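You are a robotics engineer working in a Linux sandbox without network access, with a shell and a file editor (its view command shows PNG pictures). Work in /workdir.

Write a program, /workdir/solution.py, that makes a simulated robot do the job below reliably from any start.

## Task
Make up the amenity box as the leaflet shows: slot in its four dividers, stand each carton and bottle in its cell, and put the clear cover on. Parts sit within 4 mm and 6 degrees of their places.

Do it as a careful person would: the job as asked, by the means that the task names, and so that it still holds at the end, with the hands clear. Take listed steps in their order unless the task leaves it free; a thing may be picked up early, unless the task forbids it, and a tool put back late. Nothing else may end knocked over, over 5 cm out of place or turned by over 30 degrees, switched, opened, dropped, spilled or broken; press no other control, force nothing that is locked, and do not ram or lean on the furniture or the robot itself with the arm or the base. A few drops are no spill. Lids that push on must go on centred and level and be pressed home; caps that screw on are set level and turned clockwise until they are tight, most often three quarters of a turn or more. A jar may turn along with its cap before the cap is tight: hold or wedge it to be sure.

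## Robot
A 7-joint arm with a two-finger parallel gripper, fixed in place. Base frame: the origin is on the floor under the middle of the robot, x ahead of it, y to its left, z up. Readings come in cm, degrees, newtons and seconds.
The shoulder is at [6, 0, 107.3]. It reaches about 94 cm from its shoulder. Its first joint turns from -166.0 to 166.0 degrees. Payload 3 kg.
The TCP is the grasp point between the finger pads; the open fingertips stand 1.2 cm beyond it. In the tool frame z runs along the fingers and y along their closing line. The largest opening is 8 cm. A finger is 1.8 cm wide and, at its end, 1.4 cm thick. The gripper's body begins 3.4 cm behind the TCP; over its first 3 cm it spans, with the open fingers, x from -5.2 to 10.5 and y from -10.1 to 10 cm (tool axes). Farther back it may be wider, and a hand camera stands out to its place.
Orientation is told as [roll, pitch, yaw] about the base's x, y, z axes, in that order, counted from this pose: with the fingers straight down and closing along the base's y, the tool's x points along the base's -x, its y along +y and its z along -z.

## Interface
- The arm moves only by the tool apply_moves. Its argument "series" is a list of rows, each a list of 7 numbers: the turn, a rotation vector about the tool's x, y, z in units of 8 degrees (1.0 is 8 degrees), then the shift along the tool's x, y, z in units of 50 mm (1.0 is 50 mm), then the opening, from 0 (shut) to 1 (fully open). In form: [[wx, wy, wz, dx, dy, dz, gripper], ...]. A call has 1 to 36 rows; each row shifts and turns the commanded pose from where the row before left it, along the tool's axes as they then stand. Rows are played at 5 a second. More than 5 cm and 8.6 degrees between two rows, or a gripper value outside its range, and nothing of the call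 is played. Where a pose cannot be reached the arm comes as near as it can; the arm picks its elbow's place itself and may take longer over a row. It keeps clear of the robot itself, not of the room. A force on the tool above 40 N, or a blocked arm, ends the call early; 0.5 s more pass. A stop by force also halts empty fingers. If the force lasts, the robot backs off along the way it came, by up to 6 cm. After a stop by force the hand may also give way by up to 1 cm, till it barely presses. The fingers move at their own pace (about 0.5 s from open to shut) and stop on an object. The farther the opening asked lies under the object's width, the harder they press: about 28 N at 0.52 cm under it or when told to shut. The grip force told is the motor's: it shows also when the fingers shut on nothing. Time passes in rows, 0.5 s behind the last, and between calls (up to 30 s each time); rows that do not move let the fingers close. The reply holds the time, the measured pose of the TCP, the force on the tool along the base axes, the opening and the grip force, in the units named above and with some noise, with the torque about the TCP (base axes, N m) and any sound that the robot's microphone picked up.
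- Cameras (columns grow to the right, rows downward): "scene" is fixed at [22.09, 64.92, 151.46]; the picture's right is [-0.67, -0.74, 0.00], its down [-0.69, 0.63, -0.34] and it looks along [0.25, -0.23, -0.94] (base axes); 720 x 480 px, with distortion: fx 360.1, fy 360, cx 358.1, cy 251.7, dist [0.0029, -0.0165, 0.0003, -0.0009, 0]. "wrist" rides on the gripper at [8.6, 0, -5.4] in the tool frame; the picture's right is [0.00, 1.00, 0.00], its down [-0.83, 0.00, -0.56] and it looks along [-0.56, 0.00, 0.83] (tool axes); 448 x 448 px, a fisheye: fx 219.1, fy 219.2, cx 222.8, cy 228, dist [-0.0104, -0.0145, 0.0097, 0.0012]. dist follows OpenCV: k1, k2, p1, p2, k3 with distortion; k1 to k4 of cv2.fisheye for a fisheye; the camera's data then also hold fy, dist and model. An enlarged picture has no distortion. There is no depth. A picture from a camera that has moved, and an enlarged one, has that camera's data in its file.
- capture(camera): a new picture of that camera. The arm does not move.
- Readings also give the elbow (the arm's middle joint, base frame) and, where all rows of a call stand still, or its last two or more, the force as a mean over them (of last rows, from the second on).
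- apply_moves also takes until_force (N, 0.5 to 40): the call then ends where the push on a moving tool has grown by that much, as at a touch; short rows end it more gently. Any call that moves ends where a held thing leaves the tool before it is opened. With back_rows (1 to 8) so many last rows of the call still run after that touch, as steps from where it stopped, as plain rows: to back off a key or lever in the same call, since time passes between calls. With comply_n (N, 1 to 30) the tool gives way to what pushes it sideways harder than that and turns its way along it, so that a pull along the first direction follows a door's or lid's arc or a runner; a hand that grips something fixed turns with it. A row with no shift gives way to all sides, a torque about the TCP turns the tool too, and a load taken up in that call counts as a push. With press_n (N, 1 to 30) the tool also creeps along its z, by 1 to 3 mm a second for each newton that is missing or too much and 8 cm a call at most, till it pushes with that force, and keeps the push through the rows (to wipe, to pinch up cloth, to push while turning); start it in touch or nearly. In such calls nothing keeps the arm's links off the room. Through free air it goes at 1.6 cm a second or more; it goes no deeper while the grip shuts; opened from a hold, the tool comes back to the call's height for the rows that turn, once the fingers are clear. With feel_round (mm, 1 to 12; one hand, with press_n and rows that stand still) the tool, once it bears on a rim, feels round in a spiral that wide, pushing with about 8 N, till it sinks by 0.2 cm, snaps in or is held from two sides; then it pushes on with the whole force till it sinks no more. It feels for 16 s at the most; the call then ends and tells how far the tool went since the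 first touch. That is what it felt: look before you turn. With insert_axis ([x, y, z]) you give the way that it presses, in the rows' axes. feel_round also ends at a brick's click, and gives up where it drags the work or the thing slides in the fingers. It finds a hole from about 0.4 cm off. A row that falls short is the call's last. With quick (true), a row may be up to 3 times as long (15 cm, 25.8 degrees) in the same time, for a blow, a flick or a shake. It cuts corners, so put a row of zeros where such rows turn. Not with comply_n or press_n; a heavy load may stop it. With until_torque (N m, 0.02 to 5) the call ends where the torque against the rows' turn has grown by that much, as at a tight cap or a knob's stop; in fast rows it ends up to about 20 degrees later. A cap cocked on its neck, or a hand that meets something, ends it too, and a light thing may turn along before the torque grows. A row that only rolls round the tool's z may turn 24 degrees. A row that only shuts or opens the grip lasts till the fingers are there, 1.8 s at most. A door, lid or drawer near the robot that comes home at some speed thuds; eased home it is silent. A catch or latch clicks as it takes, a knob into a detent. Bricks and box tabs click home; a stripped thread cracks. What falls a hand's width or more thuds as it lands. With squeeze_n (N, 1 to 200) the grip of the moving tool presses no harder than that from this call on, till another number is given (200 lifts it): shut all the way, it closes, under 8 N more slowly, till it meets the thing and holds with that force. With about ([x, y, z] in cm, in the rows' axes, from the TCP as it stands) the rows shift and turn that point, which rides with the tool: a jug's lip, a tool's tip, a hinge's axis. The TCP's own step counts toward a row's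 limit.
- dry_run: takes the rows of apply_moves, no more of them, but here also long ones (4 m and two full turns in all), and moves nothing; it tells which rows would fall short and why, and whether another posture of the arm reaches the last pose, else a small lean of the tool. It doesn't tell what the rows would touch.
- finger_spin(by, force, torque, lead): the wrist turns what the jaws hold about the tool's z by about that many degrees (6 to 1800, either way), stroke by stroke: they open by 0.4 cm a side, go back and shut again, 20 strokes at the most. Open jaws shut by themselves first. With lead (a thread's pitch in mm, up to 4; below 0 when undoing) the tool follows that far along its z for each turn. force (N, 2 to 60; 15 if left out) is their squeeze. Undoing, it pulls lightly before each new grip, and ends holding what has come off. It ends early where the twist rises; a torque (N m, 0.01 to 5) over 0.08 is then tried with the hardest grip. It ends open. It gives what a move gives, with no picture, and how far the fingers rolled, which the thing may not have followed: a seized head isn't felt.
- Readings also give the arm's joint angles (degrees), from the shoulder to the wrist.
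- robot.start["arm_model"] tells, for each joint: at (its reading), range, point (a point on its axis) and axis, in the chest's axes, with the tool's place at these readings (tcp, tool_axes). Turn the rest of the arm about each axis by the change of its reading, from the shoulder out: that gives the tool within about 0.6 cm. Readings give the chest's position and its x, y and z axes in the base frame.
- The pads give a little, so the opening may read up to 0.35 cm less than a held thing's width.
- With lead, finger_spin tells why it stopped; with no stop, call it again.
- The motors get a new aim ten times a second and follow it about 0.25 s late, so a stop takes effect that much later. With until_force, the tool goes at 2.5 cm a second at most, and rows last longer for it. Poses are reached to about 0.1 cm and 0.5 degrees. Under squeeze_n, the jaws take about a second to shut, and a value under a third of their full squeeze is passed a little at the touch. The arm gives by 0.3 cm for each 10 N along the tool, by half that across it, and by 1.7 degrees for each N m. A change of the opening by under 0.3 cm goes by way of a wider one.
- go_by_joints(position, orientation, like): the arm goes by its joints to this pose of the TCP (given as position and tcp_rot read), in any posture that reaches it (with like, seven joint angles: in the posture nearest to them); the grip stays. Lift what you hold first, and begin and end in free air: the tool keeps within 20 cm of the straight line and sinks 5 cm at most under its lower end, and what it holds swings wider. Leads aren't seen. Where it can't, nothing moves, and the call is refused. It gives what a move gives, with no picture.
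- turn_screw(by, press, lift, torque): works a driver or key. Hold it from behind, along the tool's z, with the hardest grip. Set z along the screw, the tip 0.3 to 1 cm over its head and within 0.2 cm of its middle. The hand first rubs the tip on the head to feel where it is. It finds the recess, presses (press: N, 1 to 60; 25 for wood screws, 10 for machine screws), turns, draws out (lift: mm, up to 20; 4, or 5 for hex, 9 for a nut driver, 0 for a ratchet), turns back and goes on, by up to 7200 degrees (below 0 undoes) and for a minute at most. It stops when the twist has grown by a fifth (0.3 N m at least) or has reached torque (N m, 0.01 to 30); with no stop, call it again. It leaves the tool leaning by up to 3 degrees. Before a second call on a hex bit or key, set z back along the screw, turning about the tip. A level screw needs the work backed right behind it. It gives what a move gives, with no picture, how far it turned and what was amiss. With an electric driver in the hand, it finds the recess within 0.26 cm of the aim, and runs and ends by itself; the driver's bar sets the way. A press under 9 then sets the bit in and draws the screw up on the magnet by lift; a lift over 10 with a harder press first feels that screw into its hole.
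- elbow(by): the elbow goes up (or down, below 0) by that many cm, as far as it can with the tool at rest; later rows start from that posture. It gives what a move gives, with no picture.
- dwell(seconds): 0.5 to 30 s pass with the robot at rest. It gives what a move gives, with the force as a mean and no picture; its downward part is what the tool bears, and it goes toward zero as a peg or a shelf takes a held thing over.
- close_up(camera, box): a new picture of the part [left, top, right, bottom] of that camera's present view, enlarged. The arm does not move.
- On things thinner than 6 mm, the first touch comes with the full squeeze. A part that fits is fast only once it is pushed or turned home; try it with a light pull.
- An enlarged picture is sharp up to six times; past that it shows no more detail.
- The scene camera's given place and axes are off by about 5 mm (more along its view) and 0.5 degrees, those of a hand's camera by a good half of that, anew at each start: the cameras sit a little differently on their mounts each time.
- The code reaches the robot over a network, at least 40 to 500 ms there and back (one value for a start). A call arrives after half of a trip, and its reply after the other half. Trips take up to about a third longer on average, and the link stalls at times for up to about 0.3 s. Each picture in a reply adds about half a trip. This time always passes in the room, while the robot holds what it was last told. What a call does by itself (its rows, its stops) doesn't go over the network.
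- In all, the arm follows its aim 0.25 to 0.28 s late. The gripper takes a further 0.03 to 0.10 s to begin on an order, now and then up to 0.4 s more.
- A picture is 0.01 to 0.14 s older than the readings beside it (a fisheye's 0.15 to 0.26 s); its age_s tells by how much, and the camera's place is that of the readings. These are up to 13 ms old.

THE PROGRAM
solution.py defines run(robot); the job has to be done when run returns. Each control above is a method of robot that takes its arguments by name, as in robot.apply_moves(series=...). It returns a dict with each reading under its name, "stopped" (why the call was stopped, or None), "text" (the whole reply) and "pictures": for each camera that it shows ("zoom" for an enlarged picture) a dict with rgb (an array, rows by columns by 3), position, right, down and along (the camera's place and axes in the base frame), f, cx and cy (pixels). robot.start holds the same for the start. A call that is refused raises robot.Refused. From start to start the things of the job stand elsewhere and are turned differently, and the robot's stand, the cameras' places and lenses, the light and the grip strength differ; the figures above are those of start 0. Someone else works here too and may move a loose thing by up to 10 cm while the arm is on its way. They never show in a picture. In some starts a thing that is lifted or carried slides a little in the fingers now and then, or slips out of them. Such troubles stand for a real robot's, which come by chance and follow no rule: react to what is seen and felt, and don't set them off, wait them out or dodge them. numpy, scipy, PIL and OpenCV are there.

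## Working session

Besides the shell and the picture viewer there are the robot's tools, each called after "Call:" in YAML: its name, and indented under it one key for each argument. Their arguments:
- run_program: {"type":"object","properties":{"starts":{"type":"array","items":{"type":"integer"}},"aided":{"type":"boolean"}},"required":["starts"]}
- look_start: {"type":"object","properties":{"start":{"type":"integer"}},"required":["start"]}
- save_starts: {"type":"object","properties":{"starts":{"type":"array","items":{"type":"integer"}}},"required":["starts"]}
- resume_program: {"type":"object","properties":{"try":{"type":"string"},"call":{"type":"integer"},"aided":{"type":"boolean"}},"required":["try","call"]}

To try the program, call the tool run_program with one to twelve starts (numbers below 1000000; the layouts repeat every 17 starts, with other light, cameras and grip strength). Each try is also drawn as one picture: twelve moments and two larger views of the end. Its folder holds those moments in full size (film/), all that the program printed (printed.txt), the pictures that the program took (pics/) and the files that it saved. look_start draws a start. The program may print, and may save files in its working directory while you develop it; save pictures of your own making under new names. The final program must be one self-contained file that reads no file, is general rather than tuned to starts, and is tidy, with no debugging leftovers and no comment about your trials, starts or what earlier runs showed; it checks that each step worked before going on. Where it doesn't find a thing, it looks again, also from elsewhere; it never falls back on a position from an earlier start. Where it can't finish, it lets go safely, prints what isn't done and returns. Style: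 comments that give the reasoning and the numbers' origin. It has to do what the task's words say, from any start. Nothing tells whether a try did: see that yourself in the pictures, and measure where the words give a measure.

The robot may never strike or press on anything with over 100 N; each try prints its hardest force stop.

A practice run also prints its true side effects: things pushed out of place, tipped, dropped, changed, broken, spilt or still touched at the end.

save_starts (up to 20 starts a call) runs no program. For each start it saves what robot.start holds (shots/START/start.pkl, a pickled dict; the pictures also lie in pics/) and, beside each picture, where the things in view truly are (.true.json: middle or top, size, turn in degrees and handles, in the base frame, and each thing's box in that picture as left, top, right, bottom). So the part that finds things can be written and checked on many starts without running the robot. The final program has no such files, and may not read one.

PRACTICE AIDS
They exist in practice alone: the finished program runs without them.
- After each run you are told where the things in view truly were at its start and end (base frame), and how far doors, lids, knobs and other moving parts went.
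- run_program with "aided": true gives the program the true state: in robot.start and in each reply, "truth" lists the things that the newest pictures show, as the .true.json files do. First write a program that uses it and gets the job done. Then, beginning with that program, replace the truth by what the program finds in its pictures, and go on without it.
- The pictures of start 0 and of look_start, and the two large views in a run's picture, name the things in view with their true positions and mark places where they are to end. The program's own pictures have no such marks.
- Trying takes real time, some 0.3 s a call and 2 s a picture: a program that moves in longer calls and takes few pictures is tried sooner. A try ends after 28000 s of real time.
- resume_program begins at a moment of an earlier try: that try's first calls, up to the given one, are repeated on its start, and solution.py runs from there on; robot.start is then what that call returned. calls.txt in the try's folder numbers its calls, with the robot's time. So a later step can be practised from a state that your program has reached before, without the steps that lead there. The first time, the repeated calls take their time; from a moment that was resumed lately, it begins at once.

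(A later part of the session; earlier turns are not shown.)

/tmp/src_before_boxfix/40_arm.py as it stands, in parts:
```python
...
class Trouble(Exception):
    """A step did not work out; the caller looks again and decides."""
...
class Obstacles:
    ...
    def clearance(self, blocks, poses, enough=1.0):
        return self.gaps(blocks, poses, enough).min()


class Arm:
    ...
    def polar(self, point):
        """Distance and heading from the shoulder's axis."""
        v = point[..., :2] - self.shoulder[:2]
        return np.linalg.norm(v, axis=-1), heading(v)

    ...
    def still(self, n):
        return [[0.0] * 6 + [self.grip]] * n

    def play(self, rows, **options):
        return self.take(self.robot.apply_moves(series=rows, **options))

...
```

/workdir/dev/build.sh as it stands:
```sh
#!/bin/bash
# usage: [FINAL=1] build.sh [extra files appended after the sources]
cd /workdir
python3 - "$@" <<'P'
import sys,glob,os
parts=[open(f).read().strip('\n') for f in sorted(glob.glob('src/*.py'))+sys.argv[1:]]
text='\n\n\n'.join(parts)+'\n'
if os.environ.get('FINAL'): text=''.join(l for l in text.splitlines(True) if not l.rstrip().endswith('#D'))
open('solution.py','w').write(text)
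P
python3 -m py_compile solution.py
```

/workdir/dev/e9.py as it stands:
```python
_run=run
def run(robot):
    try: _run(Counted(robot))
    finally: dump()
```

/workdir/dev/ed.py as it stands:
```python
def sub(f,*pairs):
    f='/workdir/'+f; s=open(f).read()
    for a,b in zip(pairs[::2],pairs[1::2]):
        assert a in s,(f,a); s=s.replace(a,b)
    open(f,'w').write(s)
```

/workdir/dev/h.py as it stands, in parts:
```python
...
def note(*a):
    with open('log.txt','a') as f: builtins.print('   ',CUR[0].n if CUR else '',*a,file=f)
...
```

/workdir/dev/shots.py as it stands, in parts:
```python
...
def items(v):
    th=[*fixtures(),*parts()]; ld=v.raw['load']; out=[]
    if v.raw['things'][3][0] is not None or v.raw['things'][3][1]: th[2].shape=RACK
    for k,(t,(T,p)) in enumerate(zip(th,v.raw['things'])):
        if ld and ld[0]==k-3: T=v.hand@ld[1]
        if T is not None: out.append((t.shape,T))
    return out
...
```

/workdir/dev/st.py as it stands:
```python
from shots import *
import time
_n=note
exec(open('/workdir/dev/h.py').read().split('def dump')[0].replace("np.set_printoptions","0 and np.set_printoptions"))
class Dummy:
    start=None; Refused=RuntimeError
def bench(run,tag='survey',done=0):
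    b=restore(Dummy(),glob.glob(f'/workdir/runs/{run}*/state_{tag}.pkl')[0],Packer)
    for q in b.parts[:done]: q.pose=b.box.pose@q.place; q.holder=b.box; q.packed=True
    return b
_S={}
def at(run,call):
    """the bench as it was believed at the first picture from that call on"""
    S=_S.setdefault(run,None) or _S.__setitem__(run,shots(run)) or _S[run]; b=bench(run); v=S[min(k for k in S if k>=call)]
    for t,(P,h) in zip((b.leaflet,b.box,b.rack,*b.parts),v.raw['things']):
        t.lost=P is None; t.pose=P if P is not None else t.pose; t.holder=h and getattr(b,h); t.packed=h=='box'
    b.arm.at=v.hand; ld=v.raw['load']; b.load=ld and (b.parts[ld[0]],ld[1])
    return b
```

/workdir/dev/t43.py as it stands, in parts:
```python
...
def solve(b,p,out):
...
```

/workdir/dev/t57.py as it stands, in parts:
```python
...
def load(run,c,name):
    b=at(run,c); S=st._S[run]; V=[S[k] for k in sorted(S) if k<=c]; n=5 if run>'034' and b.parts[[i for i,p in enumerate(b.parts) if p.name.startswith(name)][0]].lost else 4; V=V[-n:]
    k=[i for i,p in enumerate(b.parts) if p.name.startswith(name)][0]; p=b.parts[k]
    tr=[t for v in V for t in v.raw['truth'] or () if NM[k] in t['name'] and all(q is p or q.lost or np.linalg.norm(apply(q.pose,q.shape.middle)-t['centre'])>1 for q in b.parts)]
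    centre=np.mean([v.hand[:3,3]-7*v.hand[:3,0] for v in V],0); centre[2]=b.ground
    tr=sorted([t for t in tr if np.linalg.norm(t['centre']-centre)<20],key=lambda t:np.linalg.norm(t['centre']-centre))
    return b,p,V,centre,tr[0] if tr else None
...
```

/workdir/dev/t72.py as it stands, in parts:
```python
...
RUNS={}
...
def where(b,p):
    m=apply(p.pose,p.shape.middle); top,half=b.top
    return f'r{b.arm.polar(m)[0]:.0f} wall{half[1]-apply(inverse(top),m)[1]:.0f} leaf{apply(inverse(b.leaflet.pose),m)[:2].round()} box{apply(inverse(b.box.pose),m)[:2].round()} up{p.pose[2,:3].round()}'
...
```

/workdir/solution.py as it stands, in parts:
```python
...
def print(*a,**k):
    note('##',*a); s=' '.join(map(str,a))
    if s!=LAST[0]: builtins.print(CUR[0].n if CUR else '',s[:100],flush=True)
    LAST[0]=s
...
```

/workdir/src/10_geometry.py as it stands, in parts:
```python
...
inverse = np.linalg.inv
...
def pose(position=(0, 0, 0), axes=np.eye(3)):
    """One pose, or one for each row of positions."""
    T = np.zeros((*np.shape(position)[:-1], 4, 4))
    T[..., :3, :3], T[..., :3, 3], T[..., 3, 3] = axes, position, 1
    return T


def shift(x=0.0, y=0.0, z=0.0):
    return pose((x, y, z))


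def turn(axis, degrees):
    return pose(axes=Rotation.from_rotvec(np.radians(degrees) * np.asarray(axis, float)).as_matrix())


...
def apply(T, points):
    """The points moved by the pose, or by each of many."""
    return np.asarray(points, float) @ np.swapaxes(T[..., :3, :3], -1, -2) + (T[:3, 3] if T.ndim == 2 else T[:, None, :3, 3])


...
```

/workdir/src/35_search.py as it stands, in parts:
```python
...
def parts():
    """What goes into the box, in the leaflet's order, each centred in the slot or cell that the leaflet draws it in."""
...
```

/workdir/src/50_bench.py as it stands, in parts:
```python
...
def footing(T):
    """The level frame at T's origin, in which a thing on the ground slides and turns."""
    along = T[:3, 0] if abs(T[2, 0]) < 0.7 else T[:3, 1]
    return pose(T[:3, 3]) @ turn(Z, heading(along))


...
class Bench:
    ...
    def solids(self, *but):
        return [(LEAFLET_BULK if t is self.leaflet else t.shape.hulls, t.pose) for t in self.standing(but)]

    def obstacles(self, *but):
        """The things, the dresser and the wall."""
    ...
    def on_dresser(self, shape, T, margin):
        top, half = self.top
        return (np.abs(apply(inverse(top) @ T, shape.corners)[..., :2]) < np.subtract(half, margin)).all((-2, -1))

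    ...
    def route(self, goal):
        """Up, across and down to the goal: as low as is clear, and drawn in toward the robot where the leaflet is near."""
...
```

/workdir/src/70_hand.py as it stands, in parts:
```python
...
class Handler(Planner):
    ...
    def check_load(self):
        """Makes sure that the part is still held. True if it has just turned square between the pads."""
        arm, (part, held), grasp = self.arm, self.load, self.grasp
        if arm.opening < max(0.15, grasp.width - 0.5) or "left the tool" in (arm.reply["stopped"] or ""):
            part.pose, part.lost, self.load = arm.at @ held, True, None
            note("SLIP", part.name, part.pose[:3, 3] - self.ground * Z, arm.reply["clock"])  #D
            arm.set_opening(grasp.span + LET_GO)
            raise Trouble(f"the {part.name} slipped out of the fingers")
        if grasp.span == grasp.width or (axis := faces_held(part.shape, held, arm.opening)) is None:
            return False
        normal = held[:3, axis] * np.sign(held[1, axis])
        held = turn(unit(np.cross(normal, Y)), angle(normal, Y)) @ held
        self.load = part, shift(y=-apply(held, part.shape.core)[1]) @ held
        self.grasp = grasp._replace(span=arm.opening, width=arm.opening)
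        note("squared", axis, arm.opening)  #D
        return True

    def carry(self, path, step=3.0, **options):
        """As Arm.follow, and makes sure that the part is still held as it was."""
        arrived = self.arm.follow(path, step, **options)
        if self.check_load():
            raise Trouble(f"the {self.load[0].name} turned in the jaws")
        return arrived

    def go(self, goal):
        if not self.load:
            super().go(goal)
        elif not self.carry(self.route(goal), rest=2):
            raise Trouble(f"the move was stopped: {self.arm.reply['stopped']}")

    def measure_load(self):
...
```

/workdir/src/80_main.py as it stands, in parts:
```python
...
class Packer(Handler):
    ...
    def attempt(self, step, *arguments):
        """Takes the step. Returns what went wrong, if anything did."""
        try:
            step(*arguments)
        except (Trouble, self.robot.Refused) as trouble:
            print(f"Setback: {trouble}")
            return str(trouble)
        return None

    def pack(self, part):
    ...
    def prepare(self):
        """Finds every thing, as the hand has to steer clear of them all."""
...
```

```bash
cd /workdir/runs; for f in $(grep -l -E "MOVE.* w(2\.[4-9]|[3-6]\.[0-9]).*\[ *-?[1-9][0-9]" 0[2-4]*/log.txt); do awk -v f=${f%%/*} '/MOVE/{m=$0; r=0; split($0,a," w"); split(a[2],b,"/"); w=b[1]+0; if(!(w==0.4||w==1.8||w==2.3||w==2.1||w==2.7&&/bottle/||w==3.0||w==3.2||w==4.0||w==4.6||w==5.5||w==6.1)) {r=1; printf "\n%s %s | ",f,m}} r&&/closed|squared|SLIP|Setback|set down|->/{printf "%s | ",$0}' $f; done | sed 's/  */ /g; s/-0\. /0 /g' | cut -c1-260 | tail -32
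```

```text
030_start69 168 MOVE blue dental kit [6.4 0.4 3.8] w2.6/4.4 [-29.1 10.2] [-29.1 10.2] None [ 0. 0 1.] | 174 closed 2.25 of 2.56 | 180 set down [ 0.1 -0.1 3.9] [-0.2 0.1 0.1] | 190 -> [82.8 2.4 1.3] [0 9.7 2.3] | 
030_start74 174 MOVE green dental kit [1.5 0.1 3.5] w2.4/4.2 [-13.9 5.5] [-13.9 5.5] None [0 0 1.] | 180 closed 1.81 of 2.37 | 
031_start85 58 MOVE plain long divider [-7.5 -0.2 1.5] w3.3/5.1 [ 15.9 -11. ] [ 15.9 -11. ] None [0 -1. -1.] | 65 closed 1.54 of 3.32 | 66 ## Setback: the plain long divider turned square in the jaws | 
031_start85 66 MOVE plain long divider [-7.4 -0.1 1.6] w1.5/1.5 [ 15.9 -11.1] [ 15.9 -11.1] None [0 -1. -0.] | 67 SLIP plain long divider [77.7 32.5 5.1] 171.8 | 68 ## Setback: the plain long divider slipped out of the fingers | 76 -> [75.4 34.1 0.8] [ 0. 9.7 
031_start85 76 MOVE plain long divider [-0.3 0.8 1.4] w3.4/5.2 [0 0.] [0 0.] None [ 0. 1. -0.] | 83 closed 3.0 of 3.37 | 84 ## Setback: the plain long divider turned square in the jaws | 
031_start90 97 MOVE plain long divider [6.5 0.5 1.9] w3.8/5.6 [17.8 20.5] [17.8 20.5] None [0. 1. 1.] | 104 closed 1.45 of 3.83 | 105 ## Setback: the plain long divider turned square in the jaws | 105 ## Setback: there is nowhere to set the plain long divider 
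034_start143 389 MOVE right short divider [-0.6 1.2 1.4] w3.3/5.1 [15.9 3.3] [15.9 3.3] None [-1. 1. -0.] | 396 closed 0.0 of 3.27 | 398 ## Setback: the jaws did not shut on the right short divider | 408 -> [30.9 59.3 2.7] [-7.2 -6.7 1.6] | 
035_start154 172 MOVE blue dental kit [5.5 0.4 3.8] w2.7/4.5 [-29. 14.9] [-29. 14.9] None [ 0. 0 1.] | 178 closed 2.39 of 2.66 | 179 squared 1 1.83 | 
035_start159 180 MOVE green dental kit [1.2 0.1 3.4] w2.4/4.2 [-12.7 12.8] [-12.7 12.8] None [0 0. 1.] | 186 closed 1.81 of 2.39 | 187 squared 1 1.81 | 
044_start307 187 MOVE blue dental kit [7.5 0.4 3.7] w2.7/4.5 [-28.9 4.2] [-28.9 4.2] None [0 0 1.] | 193 closed 2.25 of 2.67 | 194 SLIP blue dental kit [89.2 36.5 0.5] 349.3 | 195 ## Setback: the blue dental kit slipped out of the fingers | 205 -> [88.1 35.3 0
```

```bash
cd /workdir/dev; cat > /tmp/p.py <<'E'
from ed import sub
sub('src/70_hand.py',
'''        if arm.opening < max(0.15, grasp.width - 0.5) or "left the tool" in (arm.reply["stopped"] or ""):
''',
'''        if "left the tool" in (arm.reply["stopped"] or ""):  # it may only have turned: empty jaws would shut now
            arm.play(arm.still(4))
            note("after", arm.opening)  #D
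        if arm.opening < max(0.15, grasp.width - 0.5):
''')
sub('src/70_hand.py','''        elif not self.carry(self.route(goal), rest=2):
            raise Trouble(f"the move was stopped: {self.arm.reply['stopped']}")
''','''        elif not self.carry(self.route(goal), rest=2):
            raise Trouble(f"the move with the {self.load[0].name} was stopped")
''')
E
PYTHONPATH=. python3 /tmp/p.py
cat > e17.py <<'E'
def _work(self):
    if self.prepare(): self.pack(self.parts[4])
Packer.work=_work
E
./build.sh dev/h.py dev/e17.py dev/e9.py
```

```text
(no output)
```

Call:
run_program:
  starts: [307,324,341,358,375,392]
  aided: true

```text
start 307: the program ran to its end; ended at 194 s after 83 calls; force stops 0; side effects: none; picture: runs/045_start307/film.png
truly, at the start (base frame, cm): amenity box middle [50.1, 48.5, 81.7], turned -32.0 degrees; plain long divider middle [34.3, 65.2, 82.2], turned 47.0 degrees; grooved long divider middle [37.0, 62.8, 82.2], turned 47.0 degrees; short divider middle [36.1, 56.8, 82.2], turned 47.0 degrees; short divider middle [42.8, 64.2, 82.2], turned 47.0 degrees; dental kit carton middle [89.4, 36.5, 82.0], turned -43.0 degrees; dental kit carton middle [66.2, 32.5, 82.0], turned 50.0 degrees; shower cap carton middle [87.9, 28.5, 82.3], turned -171.0 degrees; sewing kit carton middle [73.8, 30.9, 82.3], turned 27.0 degrees; lotion bottle middle [76.2, 21.8, 82.9], turned -40.0 degrees; lotion bottle middle [74.8, 13.7, 82.9], turned -19.0 degrees; clear cover middle [25.8, 70.9, 84.4], turned 42.0 degrees
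truly, at the end (base frame, cm): amenity box middle [50.1, 48.5, 81.7], turned -32.0 degrees; plain long divider middle [34.3, 65.2, 82.2], turned 47.0 degrees; grooved long divider middle [37.0, 62.8, 82.2], turned 47.0 degrees; short divider middle [36.1, 56.8, 82.2], turned 47.0 degrees; short divider middle [42.8, 64.2, 82.2], turned 47.0 degrees; dental kit carton middle [51.6, 51.0, 83.2], turned -32.0 degrees; dental kit carton middle [66.2, 32.5, 82.0], turned 50.0 degrees; shower cap carton middle [87.9, 28.5, 82.3], turned -171.0 degrees; sewing kit carton middle [68.6, 25.2, 82.3], turned 60.0 degrees; lotion bottle middle [76.2, 21.8, 82.9], turned -40.0 degrees; lotion bottle middle [74.8, 13.7, 82.9], turned -19.0 degrees; clear cover middle [25.8, 70.9, 84.4], turned 42.0 degrees; divider rack middle [36.9, 62.9, 80.8], turned -43.0 degrees; leaflet middle [66.0, 64.3, 94.3], turned -46.0 degrees
truly, parts that move: top amenity cupboard drawer slides from 0 (shut) to 308 (open) mm: 0 at the start, 0 to 0 on the way, 0 at the end; middle amenity cupboard drawer slides from 0 (shut) to 308 (open) mm: 0 at the start, 0 to 0 on the way, 0 at the end
83 Not in place: plain long divider, grooved long divider, left short divider, right short divider, gre

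start 324: the program ran to its end; ended at 194 s after 83 calls; force stops 0; side effects: none; picture: runs/045_start324/film.png
truly, at the start (base frame, cm): amenity box middle [50.1, 48.4, 81.7], turned -32.0 degrees; plain long divider middle [34.3, 65.2, 82.2], turned 47.0 degrees; grooved long divider middle [37.0, 62.8, 82.2], turned 47.0 degrees; short divider middle [36.1, 56.8, 82.2], turned 47.0 degrees; short divider middle [42.8, 64.2, 82.2], turned 47.0 degrees; dental kit carton middle [89.4, 36.5, 82.0], turned -43.0 degrees; dental kit carton middle [66.2, 32.5, 82.0], turned 50.0 degrees; shower cap carton middle [87.9, 28.5, 82.3], turned -171.0 degrees; sewing kit carton middle [73.9, 30.9, 82.3], turned 27.0 degrees; lotion bottle middle [76.2, 21.8, 82.9], turned -40.0 degrees; lotion bottle middle [74.8, 13.7, 82.9], turned -19.0 degrees; clear cover middle [25.8, 70.9, 84.4], turned 42.0 degrees; divider rack middle [36.9, 62.9, 80.8], turned -43.0 degrees; leaflet middle [66.0, 64.2, 94.3], turned -46.0 degrees
truly, at the end (base frame, cm): amenity box middle [50.1, 48.4, 81.7], turned -32.0 degrees; plain long divider middle [34.3, 65.2, 82.2], turned 47.0 degrees; grooved long divider middle [37.0, 62.8, 82.2], turned 47.0 degrees; short divider middle [36.1, 56.8, 82.2], turned 47.0 degrees; short divider middle [42.8, 64.2, 82.2], turned 47.0 degrees; dental kit carton middle [51.6, 51.0, 83.2], turned -32.0 degrees; dental kit carton middle [66.2, 32.5, 82.0], turned 50.0 degrees; shower cap carton middle [87.9, 28.5, 82.3], turned -171.0 degrees; sewing kit carton middle [68.6, 25.0, 82.3], turned 60.0 degrees; lotion bottle middle [76.2, 21.8, 82.9], turned -40.0 degrees; lotion bottle middle [74.8, 13.7, 82.9], turned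 -19.0 degrees; clear cover middle [25.8, 70.9, 84.4], turned 42.0 degrees; divider rack middle [36.9, 62.9, 80.8], turned -43.0 degrees; leaflet middle [66.0, 64.2, 94.3], turned -46.0 degrees
truly, parts that move: top amenity cupboard drawer slides from 0 (shut) to 308 (open) mm: 0 at the start, 0 to 0 on the way, 0 at the end; middle amenity cupboard drawer slides from 0 (shut) to 308 (open) mm: 0 at the start, 0 to 0 on the way, 0 at the end
83 Not in place: plain long divider, grooved long divider, left short divider, right short divider, gre

start 341: the program ran to its end; ended at 189 s after 83 calls; force stops 0; side effects: none; picture: runs/045_start341/film.png
truly, at the start (base frame, cm): amenity box middle [50.1, 48.5, 81.7], turned -32.0 degrees; plain long divider middle [34.3, 65.2, 82.2], turned 47.0 degrees; grooved long divider middle [37.0, 62.8, 82.2], turned 47.0 degrees; short divider middle [36.1, 56.8, 82.2], turned 47.0 degrees; short divider middle [42.8, 64.2, 82.2], turned 47.0 degrees; dental kit carton middle [89.4, 36.5, 82.0], turned -43.0 degrees; dental kit carton middle [66.2, 32.5, 82.0], turned 50.0 degrees; shower cap carton middle [87.9, 28.5, 82.3], turned -171.0 degrees; sewing kit carton middle [73.8, 30.9, 82.3], turned 27.0 degrees; lotion bottle middle [76.2, 21.8, 82.9], turned -40.0 degrees; lotion bottle middle [74.8, 13.7, 82.9], turned -19.0 degrees; clear cover middle [25.8, 70.9, 84.4], turned 42.0 degrees
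truly, at the end (base frame, cm): amenity box middle [50.1, 48.5, 81.7], turned -32.0 degrees; plain long divider middle [34.3, 65.2, 82.2], turned 47.0 degrees; grooved long divider middle [37.0, 62.8, 82.2], turned 47.0 degrees; short divider middle [36.1, 56.8, 82.2], turned 47.0 degrees; short divider middle [42.8, 64.2, 82.2], turned 47.0 degrees; dental kit carton middle [51.7, 51.0, 83.2], turned -32.0 degrees; dental kit carton middle [66.2, 32.5, 82.0], turned 50.0 degrees; shower cap carton middle [87.9, 28.5, 82.3], turned -171.0 degrees; sewing kit carton middle [68.8, 25.3, 82.3], turned 60.0 degrees; lotion bottle middle [76.2, 21.8, 82.9], turned -40.0 degrees; lotion bottle middle [74.8, 13.7, 82.9], turned -19.0 degrees; clear cover middle [25.8, 70.9, 84.4], turned 42.0 degrees; divider rack middle [36.9, 62.9, 80.8], turned -43.0 degrees; leaflet middle [66.0, 64.3, 94.3], turned -46.0 degrees
truly, parts that move: top amenity cupboard drawer slides from 0 (shut) to 308 (open) mm: 0 at the start, 0 to 0 on the way, 0 at the end; middle amenity cupboard drawer slides from 0 (shut) to 308 (open) mm: 0 at the start, 0 to 0 on the way, 0 at the end
83 Not in place: plain long divider, grooved long divider, left short divider, right short divider, gre

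start 358: the program ran to its end; ended at 190 s after 83 calls; force stops 0; side effects: none; picture: runs/045_start358/film.png
truly, at the start (base frame, cm): amenity box middle [50.1, 48.5, 81.7], turned -32.0 degrees; plain long divider middle [34.3, 65.2, 82.2], turned 47.0 degrees; grooved long divider middle [37.0, 62.8, 82.2], turned 47.0 degrees; short divider middle [36.1, 56.8, 82.2], turned 47.0 degrees; short divider middle [42.8, 64.2, 82.2], turned 47.0 degrees; dental kit carton middle [89.4, 36.5, 82.0], turned -43.0 degrees; dental kit carton middle [66.2, 32.5, 82.0], turned 50.0 degrees; shower cap carton middle [87.9, 28.5, 82.3], turned -171.0 degrees; sewing kit carton middle [73.8, 30.9, 82.3], turned 27.0 degrees; lotion bottle middle [76.2, 21.8, 82.9], turned -40.0 degrees; lotion bottle middle [74.8, 13.7, 82.9], turned -19.0 degrees; clear cover middle [25.8, 70.9, 84.4], turned 42.0 degrees
truly, at the end (base frame, cm): amenity box middle [50.1, 48.5, 81.7], turned -32.0 degrees; plain long divider middle [34.3, 65.2, 82.2], turned 47.0 degrees; grooved long divider middle [37.0, 62.8, 82.2], turned 47.0 degrees; short divider middle [36.1, 56.8, 82.2], turned 47.0 degrees; short divider middle [42.8, 64.2, 82.2], turned 47.0 degrees; dental kit carton middle [51.6, 50.9, 83.2], turned -32.0 degrees; dental kit carton middle [66.2, 32.5, 82.0], turned 50.0 degrees; shower cap carton middle [87.9, 28.5, 82.3], turned -171.0 degrees; sewing kit carton middle [68.7, 25.3, 82.3], turned 60.0 degrees; lotion bottle middle [76.2, 21.8, 82.9], turned -40.0 degrees; lotion bottle middle [74.8, 13.7, 82.9], turned -19.0 degrees; clear cover middle [25.8, 70.9, 84.4], turned 42.0 degrees; divider rack middle [36.9, 62.9, 80.8],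 turned -43.0 degrees; leaflet middle [66.0, 64.3, 94.3], turned -46.0 degrees
truly, parts that move: top amenity cupboard drawer slides from 0 (shut) to 308 (open) mm: 0 at the start, 0 to 0 on the way, 0 at the end; middle amenity cupboard drawer slides from 0 (shut) to 308 (open) mm: 0 at the start, 0 to 0 on the way, 0 at the end
83 Not in place: plain long divider, grooved long divider, left short divider, right short divider, gre

start 375: the program ran to its end; ended at 192 s after 83 calls; force stops 0; side effects: none; picture: runs/045_start375/film.png
truly, at the start (base frame, cm): amenity box middle [50.1, 48.4, 81.7], turned -32.0 degrees; plain long divider middle [34.3, 65.2, 82.2], turned 47.0 degrees; grooved long divider middle [37.0, 62.8, 82.2], turned 47.0 degrees; short divider middle [36.1, 56.8, 82.2], turned 47.0 degrees; short divider middle [42.8, 64.2, 82.2], turned 47.0 degrees; dental kit carton middle [89.4, 36.5, 82.0], turned -43.0 degrees; dental kit carton middle [66.2, 32.5, 82.0], turned 50.0 degrees; shower cap carton middle [87.9, 28.5, 82.3], turned -171.0 degrees; sewing kit carton middle [73.9, 30.9, 82.3], turned 27.0 degrees; lotion bottle middle [76.2, 21.8, 82.9], turned -40.0 degrees; lotion bottle middle [74.8, 13.7, 82.9], turned -19.0 degrees; clear cover middle [25.8, 70.9, 84.4], turned 42.0 degrees
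truly, at the end (base frame, cm): amenity box middle [50.1, 48.5, 81.7], turned -32.0 degrees; plain long divider middle [34.3, 65.2, 82.2], turned 47.0 degrees; grooved long divider middle [37.0, 62.8, 82.2], turned 47.0 degrees; short divider middle [36.1, 56.8, 82.2], turned 47.0 degrees; short divider middle [42.8, 64.2, 82.2], turned 47.0 degrees; dental kit carton middle [51.6, 51.1, 83.2], turned -32.0 degrees; dental kit carton middle [66.2, 32.5, 82.0], turned 50.0 degrees; shower cap carton middle [87.9, 28.5, 82.3], turned -171.0 degrees; sewing kit carton middle [68.6, 25.6, 82.3], turned 60.0 degrees; lotion bottle middle [76.2, 21.8, 82.9], turned -40.0 degrees; lotion bottle middle [74.8, 13.7, 82.9], turned -19.0 degrees; clear cover middle [25.8, 70.9, 84.4], turned 42.0 degrees; divider rack middle [36.9, 62.9, 80.8], turned -43.0 degrees; leaflet middle [66.0, 64.2, 94.3], turned -46.0 degrees
truly, parts that move: top amenity cupboard drawer slides from 0 (shut) to 308 (open) mm: 0 at the start, 0 to 0 on the way, 0 at the end
83 Not in place: plain long divider, grooved long divider, left short divider, right short divider, gre

start 392: the program ran to its end; ended at 189 s after 83 calls; force stops 0; side effects: none; picture: runs/045_start392/film.png
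truly, at the start (base frame, cm): amenity box middle [50.1, 48.5, 81.7], turned -32.0 degrees; plain long divider middle [34.3, 65.2, 82.2], turned 47.0 degrees; grooved long divider middle [37.0, 62.8, 82.2], turned 47.0 degrees; short divider middle [36.1, 56.8, 82.2], turned 47.0 degrees; short divider middle [42.8, 64.2, 82.2], turned 47.0 degrees; dental kit carton middle [89.4, 36.5, 82.0], turned -43.0 degrees; dental kit carton middle [66.2, 32.5, 82.0], turned 50.0 degrees; shower cap carton middle [87.9, 28.5, 82.3], turned -171.0 degrees; sewing kit carton middle [73.8, 30.9, 82.3], turned 27.0 degrees; lotion bottle middle [76.2, 21.8, 82.9], turned -40.0 degrees; lotion bottle middle [74.8, 13.7, 82.9], turned -19.0 degrees; clear cover middle [25.8, 70.9, 84.4], turned 42.0 degrees
truly, at the end (base frame, cm): amenity box middle [50.1, 48.5, 81.7], turned -32.0 degrees; plain long divider middle [34.3, 65.2, 82.2], turned 47.0 degrees; grooved long divider middle [37.0, 62.8, 82.2], turned 47.0 degrees; short divider middle [36.1, 56.8, 82.2], turned 47.0 degrees; short divider middle [42.8, 64.2, 82.2], turned 47.0 degrees; dental kit carton middle [51.6, 51.0, 83.2], turned -32.0 degrees; dental kit carton middle [66.2, 32.5, 82.0], turned 50.0 degrees; shower cap carton middle [87.9, 28.5, 82.3], turned -171.0 degrees; sewing kit carton middle [68.6, 25.4, 82.3], turned 60.0 degrees; lotion bottle middle [76.2, 21.8, 82.9], turned -40.0 degrees; lotion bottle middle [74.8, 13.7, 82.9], turned -19.0 degrees; clear cover middle [25.8, 70.9, 84.4], turned 42.0 degrees; divider rack middle [36.9, 62.9, 80.8], turned -43.0 degrees; leaflet middle [66.0, 64.3, 94.3], turned -46.0 degrees
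truly, parts that move: top amenity cupboard drawer slides from 0 (shut) to 308 (open) mm: 0 at the start, 0 to 0 on the way, 0 at the end; middle amenity cupboard drawer slides from 0 (shut) to 308 (open) mm: 0 at the start, 0 to 0 on the way, 0 at the end
83 Not in place: plain long divider, grooved long divider, left short divider, right short divider, gre
```

```bash
cd /workdir/runs; for f in 045_*/log.txt; do awk '/MOVE blue/{n++} n==1' $f | grep -E "MOVE|closed|squared|STOP|after|set down|->|load" | sed 's/  */ /g; s/-0\. /0 /g; s/stopped in row.*measured one//' | cut -c1-100 | tr '\n' '|'; echo; echo; done
```

```text
 51 MOVE blue dental kit [5.5 0.4 3.8] w2.7/4.5 [-29. 14.9] [-29. 14.9] None [0 0 1.]| 57 closed 2.25 of 2.66| 58 squared 1 1.81|

 51 MOVE blue dental kit [7. 0.3 3.6] w2.7/4.5 [-29.3 6.3] [-29.3 6.3] None [0 0 1.]| 57 closed 2.33 of 2.70| 58 squared 1 1.77|

 51 MOVE blue dental kit [7.3 0.3 3.6] w2.7/4.5 [-28.9 5.7] [-28.9 5.7] None [0 0. 1.]| 57 closed 2.34 of 2.69| 58 squared 1 1.77|

 51 MOVE blue dental kit [6.5 0.4 3.7] w2.7/4.5 [-28.9 9.7] [-28.9 9.7] None [0 0 1.]| 57 closed 2.17 of 2.71| 58 squared 1 1.81|

 51 MOVE blue dental kit [6.6 0.3 3.7] w2.7/4.5 [-29.3 7.7] [-29.3 7.7] None [0 0 1.]| 57 closed 2.28 of 2.68| 58 squared 1 1.79|

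 51 MOVE blue dental kit [7.4 0.3 3.7] w2.7/4.5 [-28.9 3.6] [-28.9 3.6] None [0 0 1.]| 57 closed 2.31 of 2.67| 58 squared 1 1.82|
```

```bash
cd /workdir/dev; cat > t75.py <<'E'
from t72 import *
rows=[]
for lay,run in sorted(RUNS.items()):
    b=bench(run); top,half=b.top; L=footing(b.leaflet.pose); 
    if any(q.pose is None for q in b.parts): P(lay,'missing',[q.name for q in b.parts if q.pose is None]); continue
    s=apply(inverse(L),b.arm.shoulder); 
    gaps=[Obstacles(b.solids(q,*[d for d in b.parts[:4]])).clearance(q.shape.hulls,q.pose,9) for q in b.parts[4:]]
    wall=apply(inverse(L)@top,[0,half[1],0])[1]; front=apply(inverse(L)@top,[0,-half[1],0])[1]
    P(lay,f'sh {s[0]:.0f},{s[1]:.0f} wall {wall:.0f} front {front:.0f} box',apply(inverse(L),b.box.pose[:3,3])[:2].round().astype(int),'gap %.1f'%min(gaps),'r',[round(b.arm.polar(q.pose[:3,3])[0]) for q in b.parts[4:]],[tuple(apply(inverse(L),q.pose[:3,3])[:2].round().astype(int).tolist()) for q in b.parts[4:]])
E
python3 t75.py | sed 's/, /,/g'
```

```text
0 sh 2,-81 wall 12 front -29 box [ -2 -10] gap 2.0 r [65,60,62,74,75,66,77] [(15,-17),(-4,-21),(25,-24),(36,-15),(43,-18),(37,-25),(-33,-12)]
1 sh 4,-81 wall 12 front -29 box [  0 -15] gap 2.8 r [91,68,87,75,70,73,73] [(36,4),(23,-15),(41,-2),(29,-11),(42,-22),(38,-15),(-33,-17)]
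2 sh 6,-85 wall 13 front -30 box [ 4 -9] gap 2.4 r [61,67,73,78,67,73,79] [(11,-24),(16,-19),(37,-19),(47,-19),(30,-23),(20,-13),(-31,-15)]
3 sh 15,-81 wall 11 front -30 box [  2 -15] gap 2.1 r [67,60,71,83,64,79,81] [(21,-15),(35,-25),(48,-18),(32,0),(33,-20),(49,-9),(-29,-14)]
4 sh 10,-86 wall 12 front -29 box [  3 -12] gap 2.4 r [73,69,75,84,63,88,90] [(18,-13),(24,-18),(36,-15),(33,-4),(32,-26),(38,-2),(-30,-5)]
5 sh 11,-76 wall 12 front -29 box [  1 -10] gap 1.9 r [52,61,53,58,72,71,79] [(13,-23),(35,-19),(-1,-24),(39,-25),(42,-11),(18,-5),(-32,-9)]
6 sh 8,-86 wall 11 front -30 box [  3 -15] gap 2.5 r [68,85,77,77,65,72,81] [(18,-19),(29,-4),(34,-14),(41,-17),(31,-25),(28,-17),(-33,-16)]
7 sh 22,-74 wall 14 front -27 box [  1 -13] gap 1.5 r [58,76,52,59,60,78,79] [(17,-17),(44,-2),(33,-24),(36,-17),(42,-19),(31,3),(-31,-15)]
8 sh 17,-80 wall 13 front -29 box [  7 -11] gap 2.5 r [58,74,60,84,58,71,75] [(6,-23),(29,-7),(36,-23),(43,0),(25,-23),(46,-15),(-24,-17)]
9 sh 24,-82 wall 11 front -30 box [  1 -10] gap 1.8 r [67,63,75,59,61,76,86] [(18,-15),(42,-21),(25,-6),(12,-24),(24,-20),(33,-6),(-31,-16)]
10 sh 0,-86 wall 12 front -30 box [ -3 -12] gap 1.5 r [74,75,61,72,77,79,79] [(12,-13),(18,-13),(-6,-26),(30,-20),(36,-17),(24,-11),(-38,-17)]
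11 sh 4,-80 wall 13 front -28 box [ -2 -14] gap 3.4 r [84,66,68,84,64,77,75] [(26,1),(20,-16),(29,-17),(45,-7),(11,-16),(43,-15),(-33,-15)]
12 sh -0,-75 wall 13 front -28 box [  0 -15] gap 2.0 r [65,88,73,71,60,78,74] [(16,-12),(41,3),(43,-16),(25,-9),(30,-24),(36,-6),(-32,-9)]
13 sh 10,-71 wall 11 front -30 box [  4 -11] gap 1.5 r [56,77,49,70,47,50,73] [(26,-18),(47,-4),(1,-23),(25,-3),(16,-24),(26,-24),(-29,-9)]
14 sh 20,-80 wall 13 front -28 box [  7 -15] gap 2.0 r [69,70,68,71,62,80,85] [(19,-12),(24,-10),(48,-18),(33,-10),(35,-20),(37,-2),(-30,-11)]
15 sh 15,-76 wall 12 front -29 box [  2 -15] gap 2.6 r [64,64,64,77,51,75,75] [(19,-12),(41,-17),(48,-21),(39,-2),(8,-25),(25,-2),(-30,-16)]
16 sh 18,-80 wall 13 front -29 box [  4 -11] gap 2.2 r [59,67,86,63,69,76,83] [(6,-23),(21,-13),(27,5),(32,-18),(40,-14),(36,-6),(-33,-15)]
```

```bash
cd /workdir/dev; cat > t76.py <<'E'
# planning on synthetic layouts. t76.py i/n a-z
from t72 import *
def layout(seed):
    r=np.random.default_rng(seed); run=list(RUNS.values())[r.integers(len(RUNS))]; b=bench(run); L=footing(b.leaflet.pose)
    for q in b.parts[4:10]: q.lost=True
    for q in b.parts[4:10]:
        ob=b.obstacles(q)
        while True:
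            T=L@shift(r.uniform(-6,49),r.uniform(-26,5))@turn(Z,r.uniform(0,360)); T[2,3]=b.ground
            if b.arm.polar(T[:3,3])[0]<90 and b.on_dresser(q.shape,T,1.5) and Obstacles(b.solids(q)).clearance(q.shape.hulls,T,3)>1.5 and not (apply(inverse(L),T[:3,3])[0]<24 and apply(inverse(L),T[:3,3])[1]>-8): break
        q.pose,q.lost=T,False
    return run,b
if __name__=='__main__':
    i,n=map(int,sys.argv[1].split('/')); a,z=map(int,sys.argv[2].split('-')); tot=collections.Counter()
    for seed in range(a+i,z,n):
        run,b=layout(seed); bad=[]; t=time.time(); rough=0
        for p in b.parts:
            out=[]; w=where(b,p); solve(b,p,out); rough+=any('ROUGH' in o for o in out); tot['moves']+=len(out)
            if any('NONE' in o for o in out) or len(out)>=7: bad.append((p.name,w,out))
        tot['bad' if bad else 'ok']+=1; tot['rough']+=rough
        if bad: P(seed,run[9:],bad,f'{time.time()-t:.0f}s',flush=True)
        if time.time()-T0>500 if (T0:=globals().get('T0') or t) else 0: break
    P(sorted(tot.items()))
E
(OMP_NUM_THREADS=1 timeout 570 python3 t76.py 0/2 0-120 > /tmp/a.txt 2>&1 &  OMP_NUM_THREADS=1 timeout 570 python3 t76.py 1/2 0-120 > /tmp/b.txt 2>&1; wait); cat /tmp/a.txt /tmp/b.txt | cut -c1-330
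```

```text
12 210 [('left bottle', 'r90 wall9 leaf[25.  1.] box[-13.  25.] up[0. 0. 1.]', ['le NONE'])] 9s
[('moves', 707), ('ok', 60), ('rough', 12)]
```

```bash
cd /workdir/dev; cat > /tmp/p.py <<'E'
from ed import sub
sub('src/80_main.py',
'''        except (Trouble, self.robot.Refused) as trouble:
''','''        except (Trouble, self.robot.Refused, ValueError) as trouble:  # the last from a fit that had nothing to go on
''')
E
PYTHONPATH=. python3 /tmp/p.py; FINAL=1 ./build.sh; cd ..; wc solution.py; python3 -m pyflakes solution.py 2>&1 | head; python3 - <<'E'
import ast,re,collections
s=open('/workdir/solution.py').read(); t=ast.parse(s)
c=collections.Counter(re.findall(r'[A-Za-z_]\w*',s))
names=set()
for n in ast.walk(t):
    if isinstance(n,(ast.FunctionDef,ast.ClassDef)): names.add(n.name)
    if isinstance(n,ast.Name) and isinstance(n.ctx,ast.Store): names.add(n.id)
    if isinstance(n,ast.Attribute) and isinstance(n.ctx,ast.Store): names.add(n.attr)
print('once:',[n for n in names if c[n]<2])
for f in ast.walk(t):
    if isinstance(f,ast.FunctionDef):
        st={n.id for n in ast.walk(f) if isinstance(n,ast.Name) and isinstance(n.ctx,ast.Store)}|{a.arg for a in f.args.args}
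        ld={n.id for n in ast.walk(f) if isinstance(n,ast.Name) and isinstance(n.ctx,ast.Load)}
        if st-ld-{'_','self'}: print(f.name,st-ld-{'_'})
L=[len(l) for l in s.splitlines()]
print({w:sum(x>w for x in L) for w in (100,110,120,130,140)},max(L))
print(re.findall(r'.*\b(?:note|save|open|trial|start \d|runs?|tries)\(?\b.*',s))
E
```

```text
  2013  14604 114345 solution.py
python3.13: No module named pyflakes
once: ['run']
candidates {'row'}
{100: 345, 110: 194, 120: 77, 130: 23, 140: 4} 145
['        if pieces < 15:  # in the open even a short divider has over 30, and a chance likeness next to none', 'LET_GO = 0.8  # how much the jaws open to let go', '        """Brings the open jaws round the thing, after a last look from 4 cm over it, and shuts them."""', '        def trial(move, spans, slack):', '        score, T = trial(np.eye(4), (0.15, 0.1, 0.1, 0.7, 1.5, swivel), 0.5)', '        slid = max((trial(shift(z=z) @ turn(Y, pitch), (0.5, 0.05, 0.3, 0.5, 3, most), 3 if colours else 0.5)', 'def run(robot):']
```

```bash
cd /workdir/src; awk 'length>120 && !/#D$/ {print FILENAME":"FNR":"$0}' *.py | sed 's/^\([0-9]*\)_[a-z]*\.py/\1/'
```

```text
10:59:    return np.asarray(points, float) @ np.swapaxes(T[..., :3, :3], -1, -2) + (T[:3, 3] if T.ndim == 2 else T[:, None, :3, 3])
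20:20:        round_hulls = [block(a * r, b * r, (z0, z1)) for r, z0, z1 in cylinders for a, b in ((2, 1), (1, 2), (1.6, 1.6))]
25:43:    return Shape([block(length, width, (0, height))], stripes=[block(length, 0.18 * width, (height, height))], pitch=0.7)
25:60:FULL_RACK = Shape([*RACK.blocks, *[b + T[:3, 3] for s, T in zip((PLAIN, GROOVED, SHORT, SHORT), IN_RACK) for b in s.blocks]], floor=0)
25:71:    blocks = [block(5.4, 20.2, (-10.0, -3.4)), block((-5.3, 0), 4.4, (-8.7, -4.7)), block((7.0, 10.5), 4.6, (-6.4, -5.0)),
25:75:        blocks += [block(1.8, (pad, pad + s * 1.4), (-0.6, TIP)), block(2.1, (pad + s * 0.3, pad + s * 2.6), (-3.4, -0.6))]
30:10:               brass=(-0.19, -0.46, 0.12), white=(-0.37, 0.14, 0.1), grey=(-0.31, 0.04, 0.14), misty=(-0.27, 0.11, 0.11),
30:82:        return np.max([1 / (1 + (((tint - COLOURS[c][:2]) ** 2).sum(-1) / COLOURS[c][2] ** 2) ** 2) for c in colours], 0)
30:92:                    outline = self.project(apply(self.hand, spread((low[0], high[0]), ends, (max(low[2], -5), high[2]))))
35:83:    apron = apply(inverse(lean), np.r_[spread(np.linspace(-20, 20, 9), [-0.8], [0]), spread((-21.8, 21.8), (0.3, 1.5), [0])])
35:85:    tray = np.r_[spread(np.linspace(-11, 11, 7), (-5.2, 0, 5.2), [BASE]), spread((-9.8, 0, 9.8), (-4.2, 4.2), [RIM - 0.2])]
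35:99:        return Thing(name, BOTTLE, ("white", "yellow"), spots, np.r_[circle(1, 0.5), circle(1, 3)], 0, cell(left, right, *row))
35:156:        first = np.max([self.layer(colours, points[:, 2].min()) for colours, points, _ in groups[:1] + groups[len(thing.marks):]], 0)
37:22:                    depth[nearer], explained[nearer] = entry[nearer], view.likeness(colours, pixels[nearer]) if colours else 1
37:32:                self.cache[colours, i] = ndimage.gaussian_filter((like * (1 - explained) - 0.5 * (1 - like)).reshape(cells), 1).ravel()
37:51:            return np.mean([self.at(colours, placed(places, axes, points).reshape(-1, 3)).reshape(len(places), -1).mean(1)
37:60:                @ Rotation.from_rotvec(rng.uniform(0, 2 * np.pi, (count, 1)) * Z).as_matrix() @ rests[rng.integers(len(rests), size=count)])
40:47:        """The least gap to the blocks at each of the poses, below zero where they overlap; gaps over enough are not told
40:56:            apart = (np.abs(ways @ (middles[i] - self.middles[j])[..., None]) - np.abs(ways @ axes[i]) @ halves[i][..., None]
40:83:        """The readings stray up to 1 mm from the pose that a picture tells, which is the one that the parts are seen from."""
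50:76:        return [(thing, np.eye(4))] + [(p, P) for p, P in self.contents(thing, np.eye(4)) if p.packed and p.shape in CARTONS]
50:87:        return np.mean([t.looks(views, T @ P, screens + [(u.shape, T @ Q) for u, Q in members if u is not t]) for t, P in members])
50:128:        """Up, across and down to the goal: as low as is clear, and drawn in toward the robot where the leaflet is near."""
50:147:        return next((P for P in options if self.arm.reaches(P) and obstacles.clearance(hand_blocks(FULL_OPENING), P, 2) > 1.2), options[-1])
50:156:        """Fits the thing, sliding and swivelling on its ground from T. Returns how well edges and colours agree, and its pose."""
50:168:            turned = [middle @ turn(Z, yaw) @ inverse(middle) @ T for yaw in range(0, thing.period or 1, 5 if thing.shape is COVER else 180)]
50:169:            if thing.place is None and thing.pose is not None:  # the box and the rack look much the same from either end
50:201:                agreement, T = self.find(self.box, Plan([wide], self.arm.around(72, bearing, self.ground), 45), [close, wide])
50:224:        for spin, back, height, pitch in ((-85, 4, 16, 0), (0, 8, 13, -25), (0, 3, 16, 0), (85, 4, 16, 0), (180, 6, 16, 20)):
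50:225:            self.go(self.clear_of_things(tool_pose(arm.around(radius - back, bearing, self.ground + height), bearing + spin, pitch * Y)))
50:249:        """Finds everything. The parts lie within 40 degrees of the box, and each shows from two or three of the stops."""
50:292:            T = shift(*apply(T, shape.core)[:2], self.ground) @ part.grounded(turn(unit(np.cross(up, Z)), angle(up, Z)) @ T)
50:293:            return fit(views, shape, T, (0.5, 0.5, 0, 0, 0, part.swivel(T, 0.5)), screens, footing(T @ shift(*shape.core)))[0]
50:302:            # Most falls end flat on the dresser; with half the freedoms, such a pose may fit a little worse and still win.
50:303:            options = [(bonus * support(views, shape, T, screens), T) for way in ways for bonus, T in ((1, way), (1.15, flat(way)))]
50:306:        guesses = [refined(T, 0.55) for _, T in itertools.islice(self.evidence(part, views).candidates(part, centre, radius), 12)]
50:311:        _, T = best(T for (T, _), agreement in zip(guesses, agreements) if agreement >= max(0.25, 0.6 * max(agreements)))
50:317:        self.move(part, freed(T if part.period else T @ turn(Z, heading(T[2]))))  # a round part gets one level closing line
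50:319:            if np.abs(apply(place, shape.corners) - apply(T, shape.corners)).max() < 0.4:  # it fell right into its place
50:333:            self.go(self.clear_of_things(tool_pose(centre - back * turn(Z, bearing + spin)[:3, 0] + height * Z, bearing + spin)))
60:46:        if shape is BOTTLE:  # from the side, with the pads over its axis: across its body, across its cap, or end to end
60:57:            end = max(length / 2 - (0.6 if shape is SHORT else 1.2), 0)  # a leaning hand needs the small one's full height
60:66:    return Obstacles([(shape.hulls, np.eye(4))]).clearance(hand_blocks(grasp.span + 0.4) + block(0.5, 0, 0.5), grasp.tool, 0.1) > 0
60:99:    yaws = heading(footing(part.pose)[:3, 0]) + 90 * rng.integers(4, size=count) + rng.uniform(-45, 45, count) * rng.integers(2, size=count)
60:112:    starts = places[:, None] + spread(np.linspace(-0.7, 0.7, 6), [0], np.linspace(-0.5, TIP - 0.2, 7)) @ axes.transpose(0, 2, 1)
60:123:    return [Grasp(pose(places[i] + shape.core, axes[i]), leave[i] - enter[i] + 0.2, 2 * half.min(), half.min() < 0.5, costs[i])
60:168:                                                 and loose.clearance(block(1.8, grasp.span, (-0.6, TIP))[None], hands[i]) > 0.1):
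60:186:                tools = np.array([grasp.tool for _, grasp, _ in takes])[rng.integers(min(len(takes), 30), size=len(noise))]
60:195:            clear = [some[obstacles.gaps(hand_blocks(0)[:-4], raised(some, 0.2), 0.2) > 0.1] for some in np.array_split(hands, 100) if len(some)]
60:210:                cost = costs[i] + 1.5 * self.slide_for(obstacles, hands[i], grasp.span, MAX_SLIDE if berths[i].holder is self.box else most)
60:221:        or on the dresser, well within the arm's reach and with room round it. reserved: more solids to stay clear of."""
60:225:        berths, reserved = [], [*reserved] + [(BOX.hulls[:1] + block(20, 20, (0, 6)), self.box.pose)] * self.box.lost  # moved by up to 10 cm
60:236:            bulks = [(b if len(b) < 3 else np.array([[b.min((0, 1)), b.max((0, 1))]]), T) for b, T in self.solids(part, holder)]
60:240:            costs = (3 + 4 * bool(holder) + np.linalg.norm(spots[:, :3, 3] - part.pose[:3, 3], axis=1) / 10 + 3 * np.maximum(0, 2.5 - room)
60:244:            poses, costs = np.concatenate([spots[drawn] @ turn(Z, yaw) @ rest for yaw in (0, 180)]), np.tile(costs[drawn], 2)
60:275:        return self.choose(part, self.rough_takes(part), self.berths(part, [(part.pose[2, 2] < 0.9, part.grounded(part.pose))]))
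60:280:        loose = [p for p in self.standing([part]) if p in self.parts and p.holder is not self.box and near(p.shape.hulls, p.pose, 12) < 12]
60:284:            hands = [(hand_blocks(move.opening), withdrawn(T @ move.grasp.tool, z)) for T in (part.pose, move.berth.pose) for z in (0, 3)]
60:312:                if all(max(leaflet.clearance(hand_blocks(3), T @ H) for H in pair) > 0.3 + room / 2 * any((x, y, yaw)) for pair in hands):
60:325:        inside = Obstacles([(p.shape.hulls, p.pose) for p in self.parts if p.holder is self.box] + [(BOX.hulls[:2], self.box.pose)])
60:330:                if (all(self.strain(T @ tool) < np.inf and self.room(obstacles, T @ tool, opening) > 0.3 for T in (self.box.pose, goal))
70:12:    """The axis of a block that lies along the jaws' closing line, as far as their opening tells; None if it is askew."""
70:23:        """Looks closely from where the hand is, and notes the thing's pose; or that it is no longer about where it was."""
70:28:        spans = (slide, 0.15, 0, 6, 0, swivel / 2) if thing.holder else (slide, slide, 0, 0, 0, swivel)  # it can lean in a clip
70:33:        # Colours count for little here, as a side seen this steeply mirrors its surroundings; but the cover's edges are faint.
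70:66:        if not (squared or max(0.15, grasp.span - 0.6) < arm.opening < grasp.span + 0.25):  # the pads give by up to 0.35
70:117:        """Finds how the part sits in the hand now, since it may slide and pivot between the pads. Returns the pictures."""
70:122:            crops = [np.r_[end, end + 3 * side * held[:3, 0] + 1.5 * Y, end - 1.5 * Y] for end, side in ((corners[:4], 1), (corners[4:], -1))]
70:127:        # The pads fix a flat part's heading. The cover's could change, but it showed better on the dresser than it does here.
70:132:            T, share = fit(views, part.shape, pivot @ move @ inverse(pivot) @ hand @ held, spans, screens, pivot, colours, slack)
70:169:        tops = [apply(t.pose, t.shape.corners)[:, 2].max() - seat for t in (holder, *self.parts) if holder in (t, t.holder)]
70:171:        entry = walls if holder is self.rack or part.shape in (PLAIN, GROOVED) else over if part.shape is COVER else SHEET_HEIGHT
70:180:            slide = self.slide_for(self.obstacles(), hand_at(0), self.grasp.span, MAX_SLIDE + 0.3 if holder is self.box else 0.5)
70:190:            miss = apply(arm.at @ self.load[1], part.shape.corners) - apply(raised(holder.pose @ place, inside), part.shape.corners)
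70:227:            self.go(self.clear_of_things(tool_pose(self.arm.around(radius - 3, bearing, self.ground + 15), bearing + spin)))
70:232:        T, share = refit(views, part.shape, part.pose, (0.2, 0.2, 0.05, roll, 0.5, swivel), (0.3, 0.3, 0.7, roll, pitch, swivel), screens)
80:45:        """Plans anew for the part in the hand: on toward the box if it is wanted and the grasp allows, else to any berth."""
```

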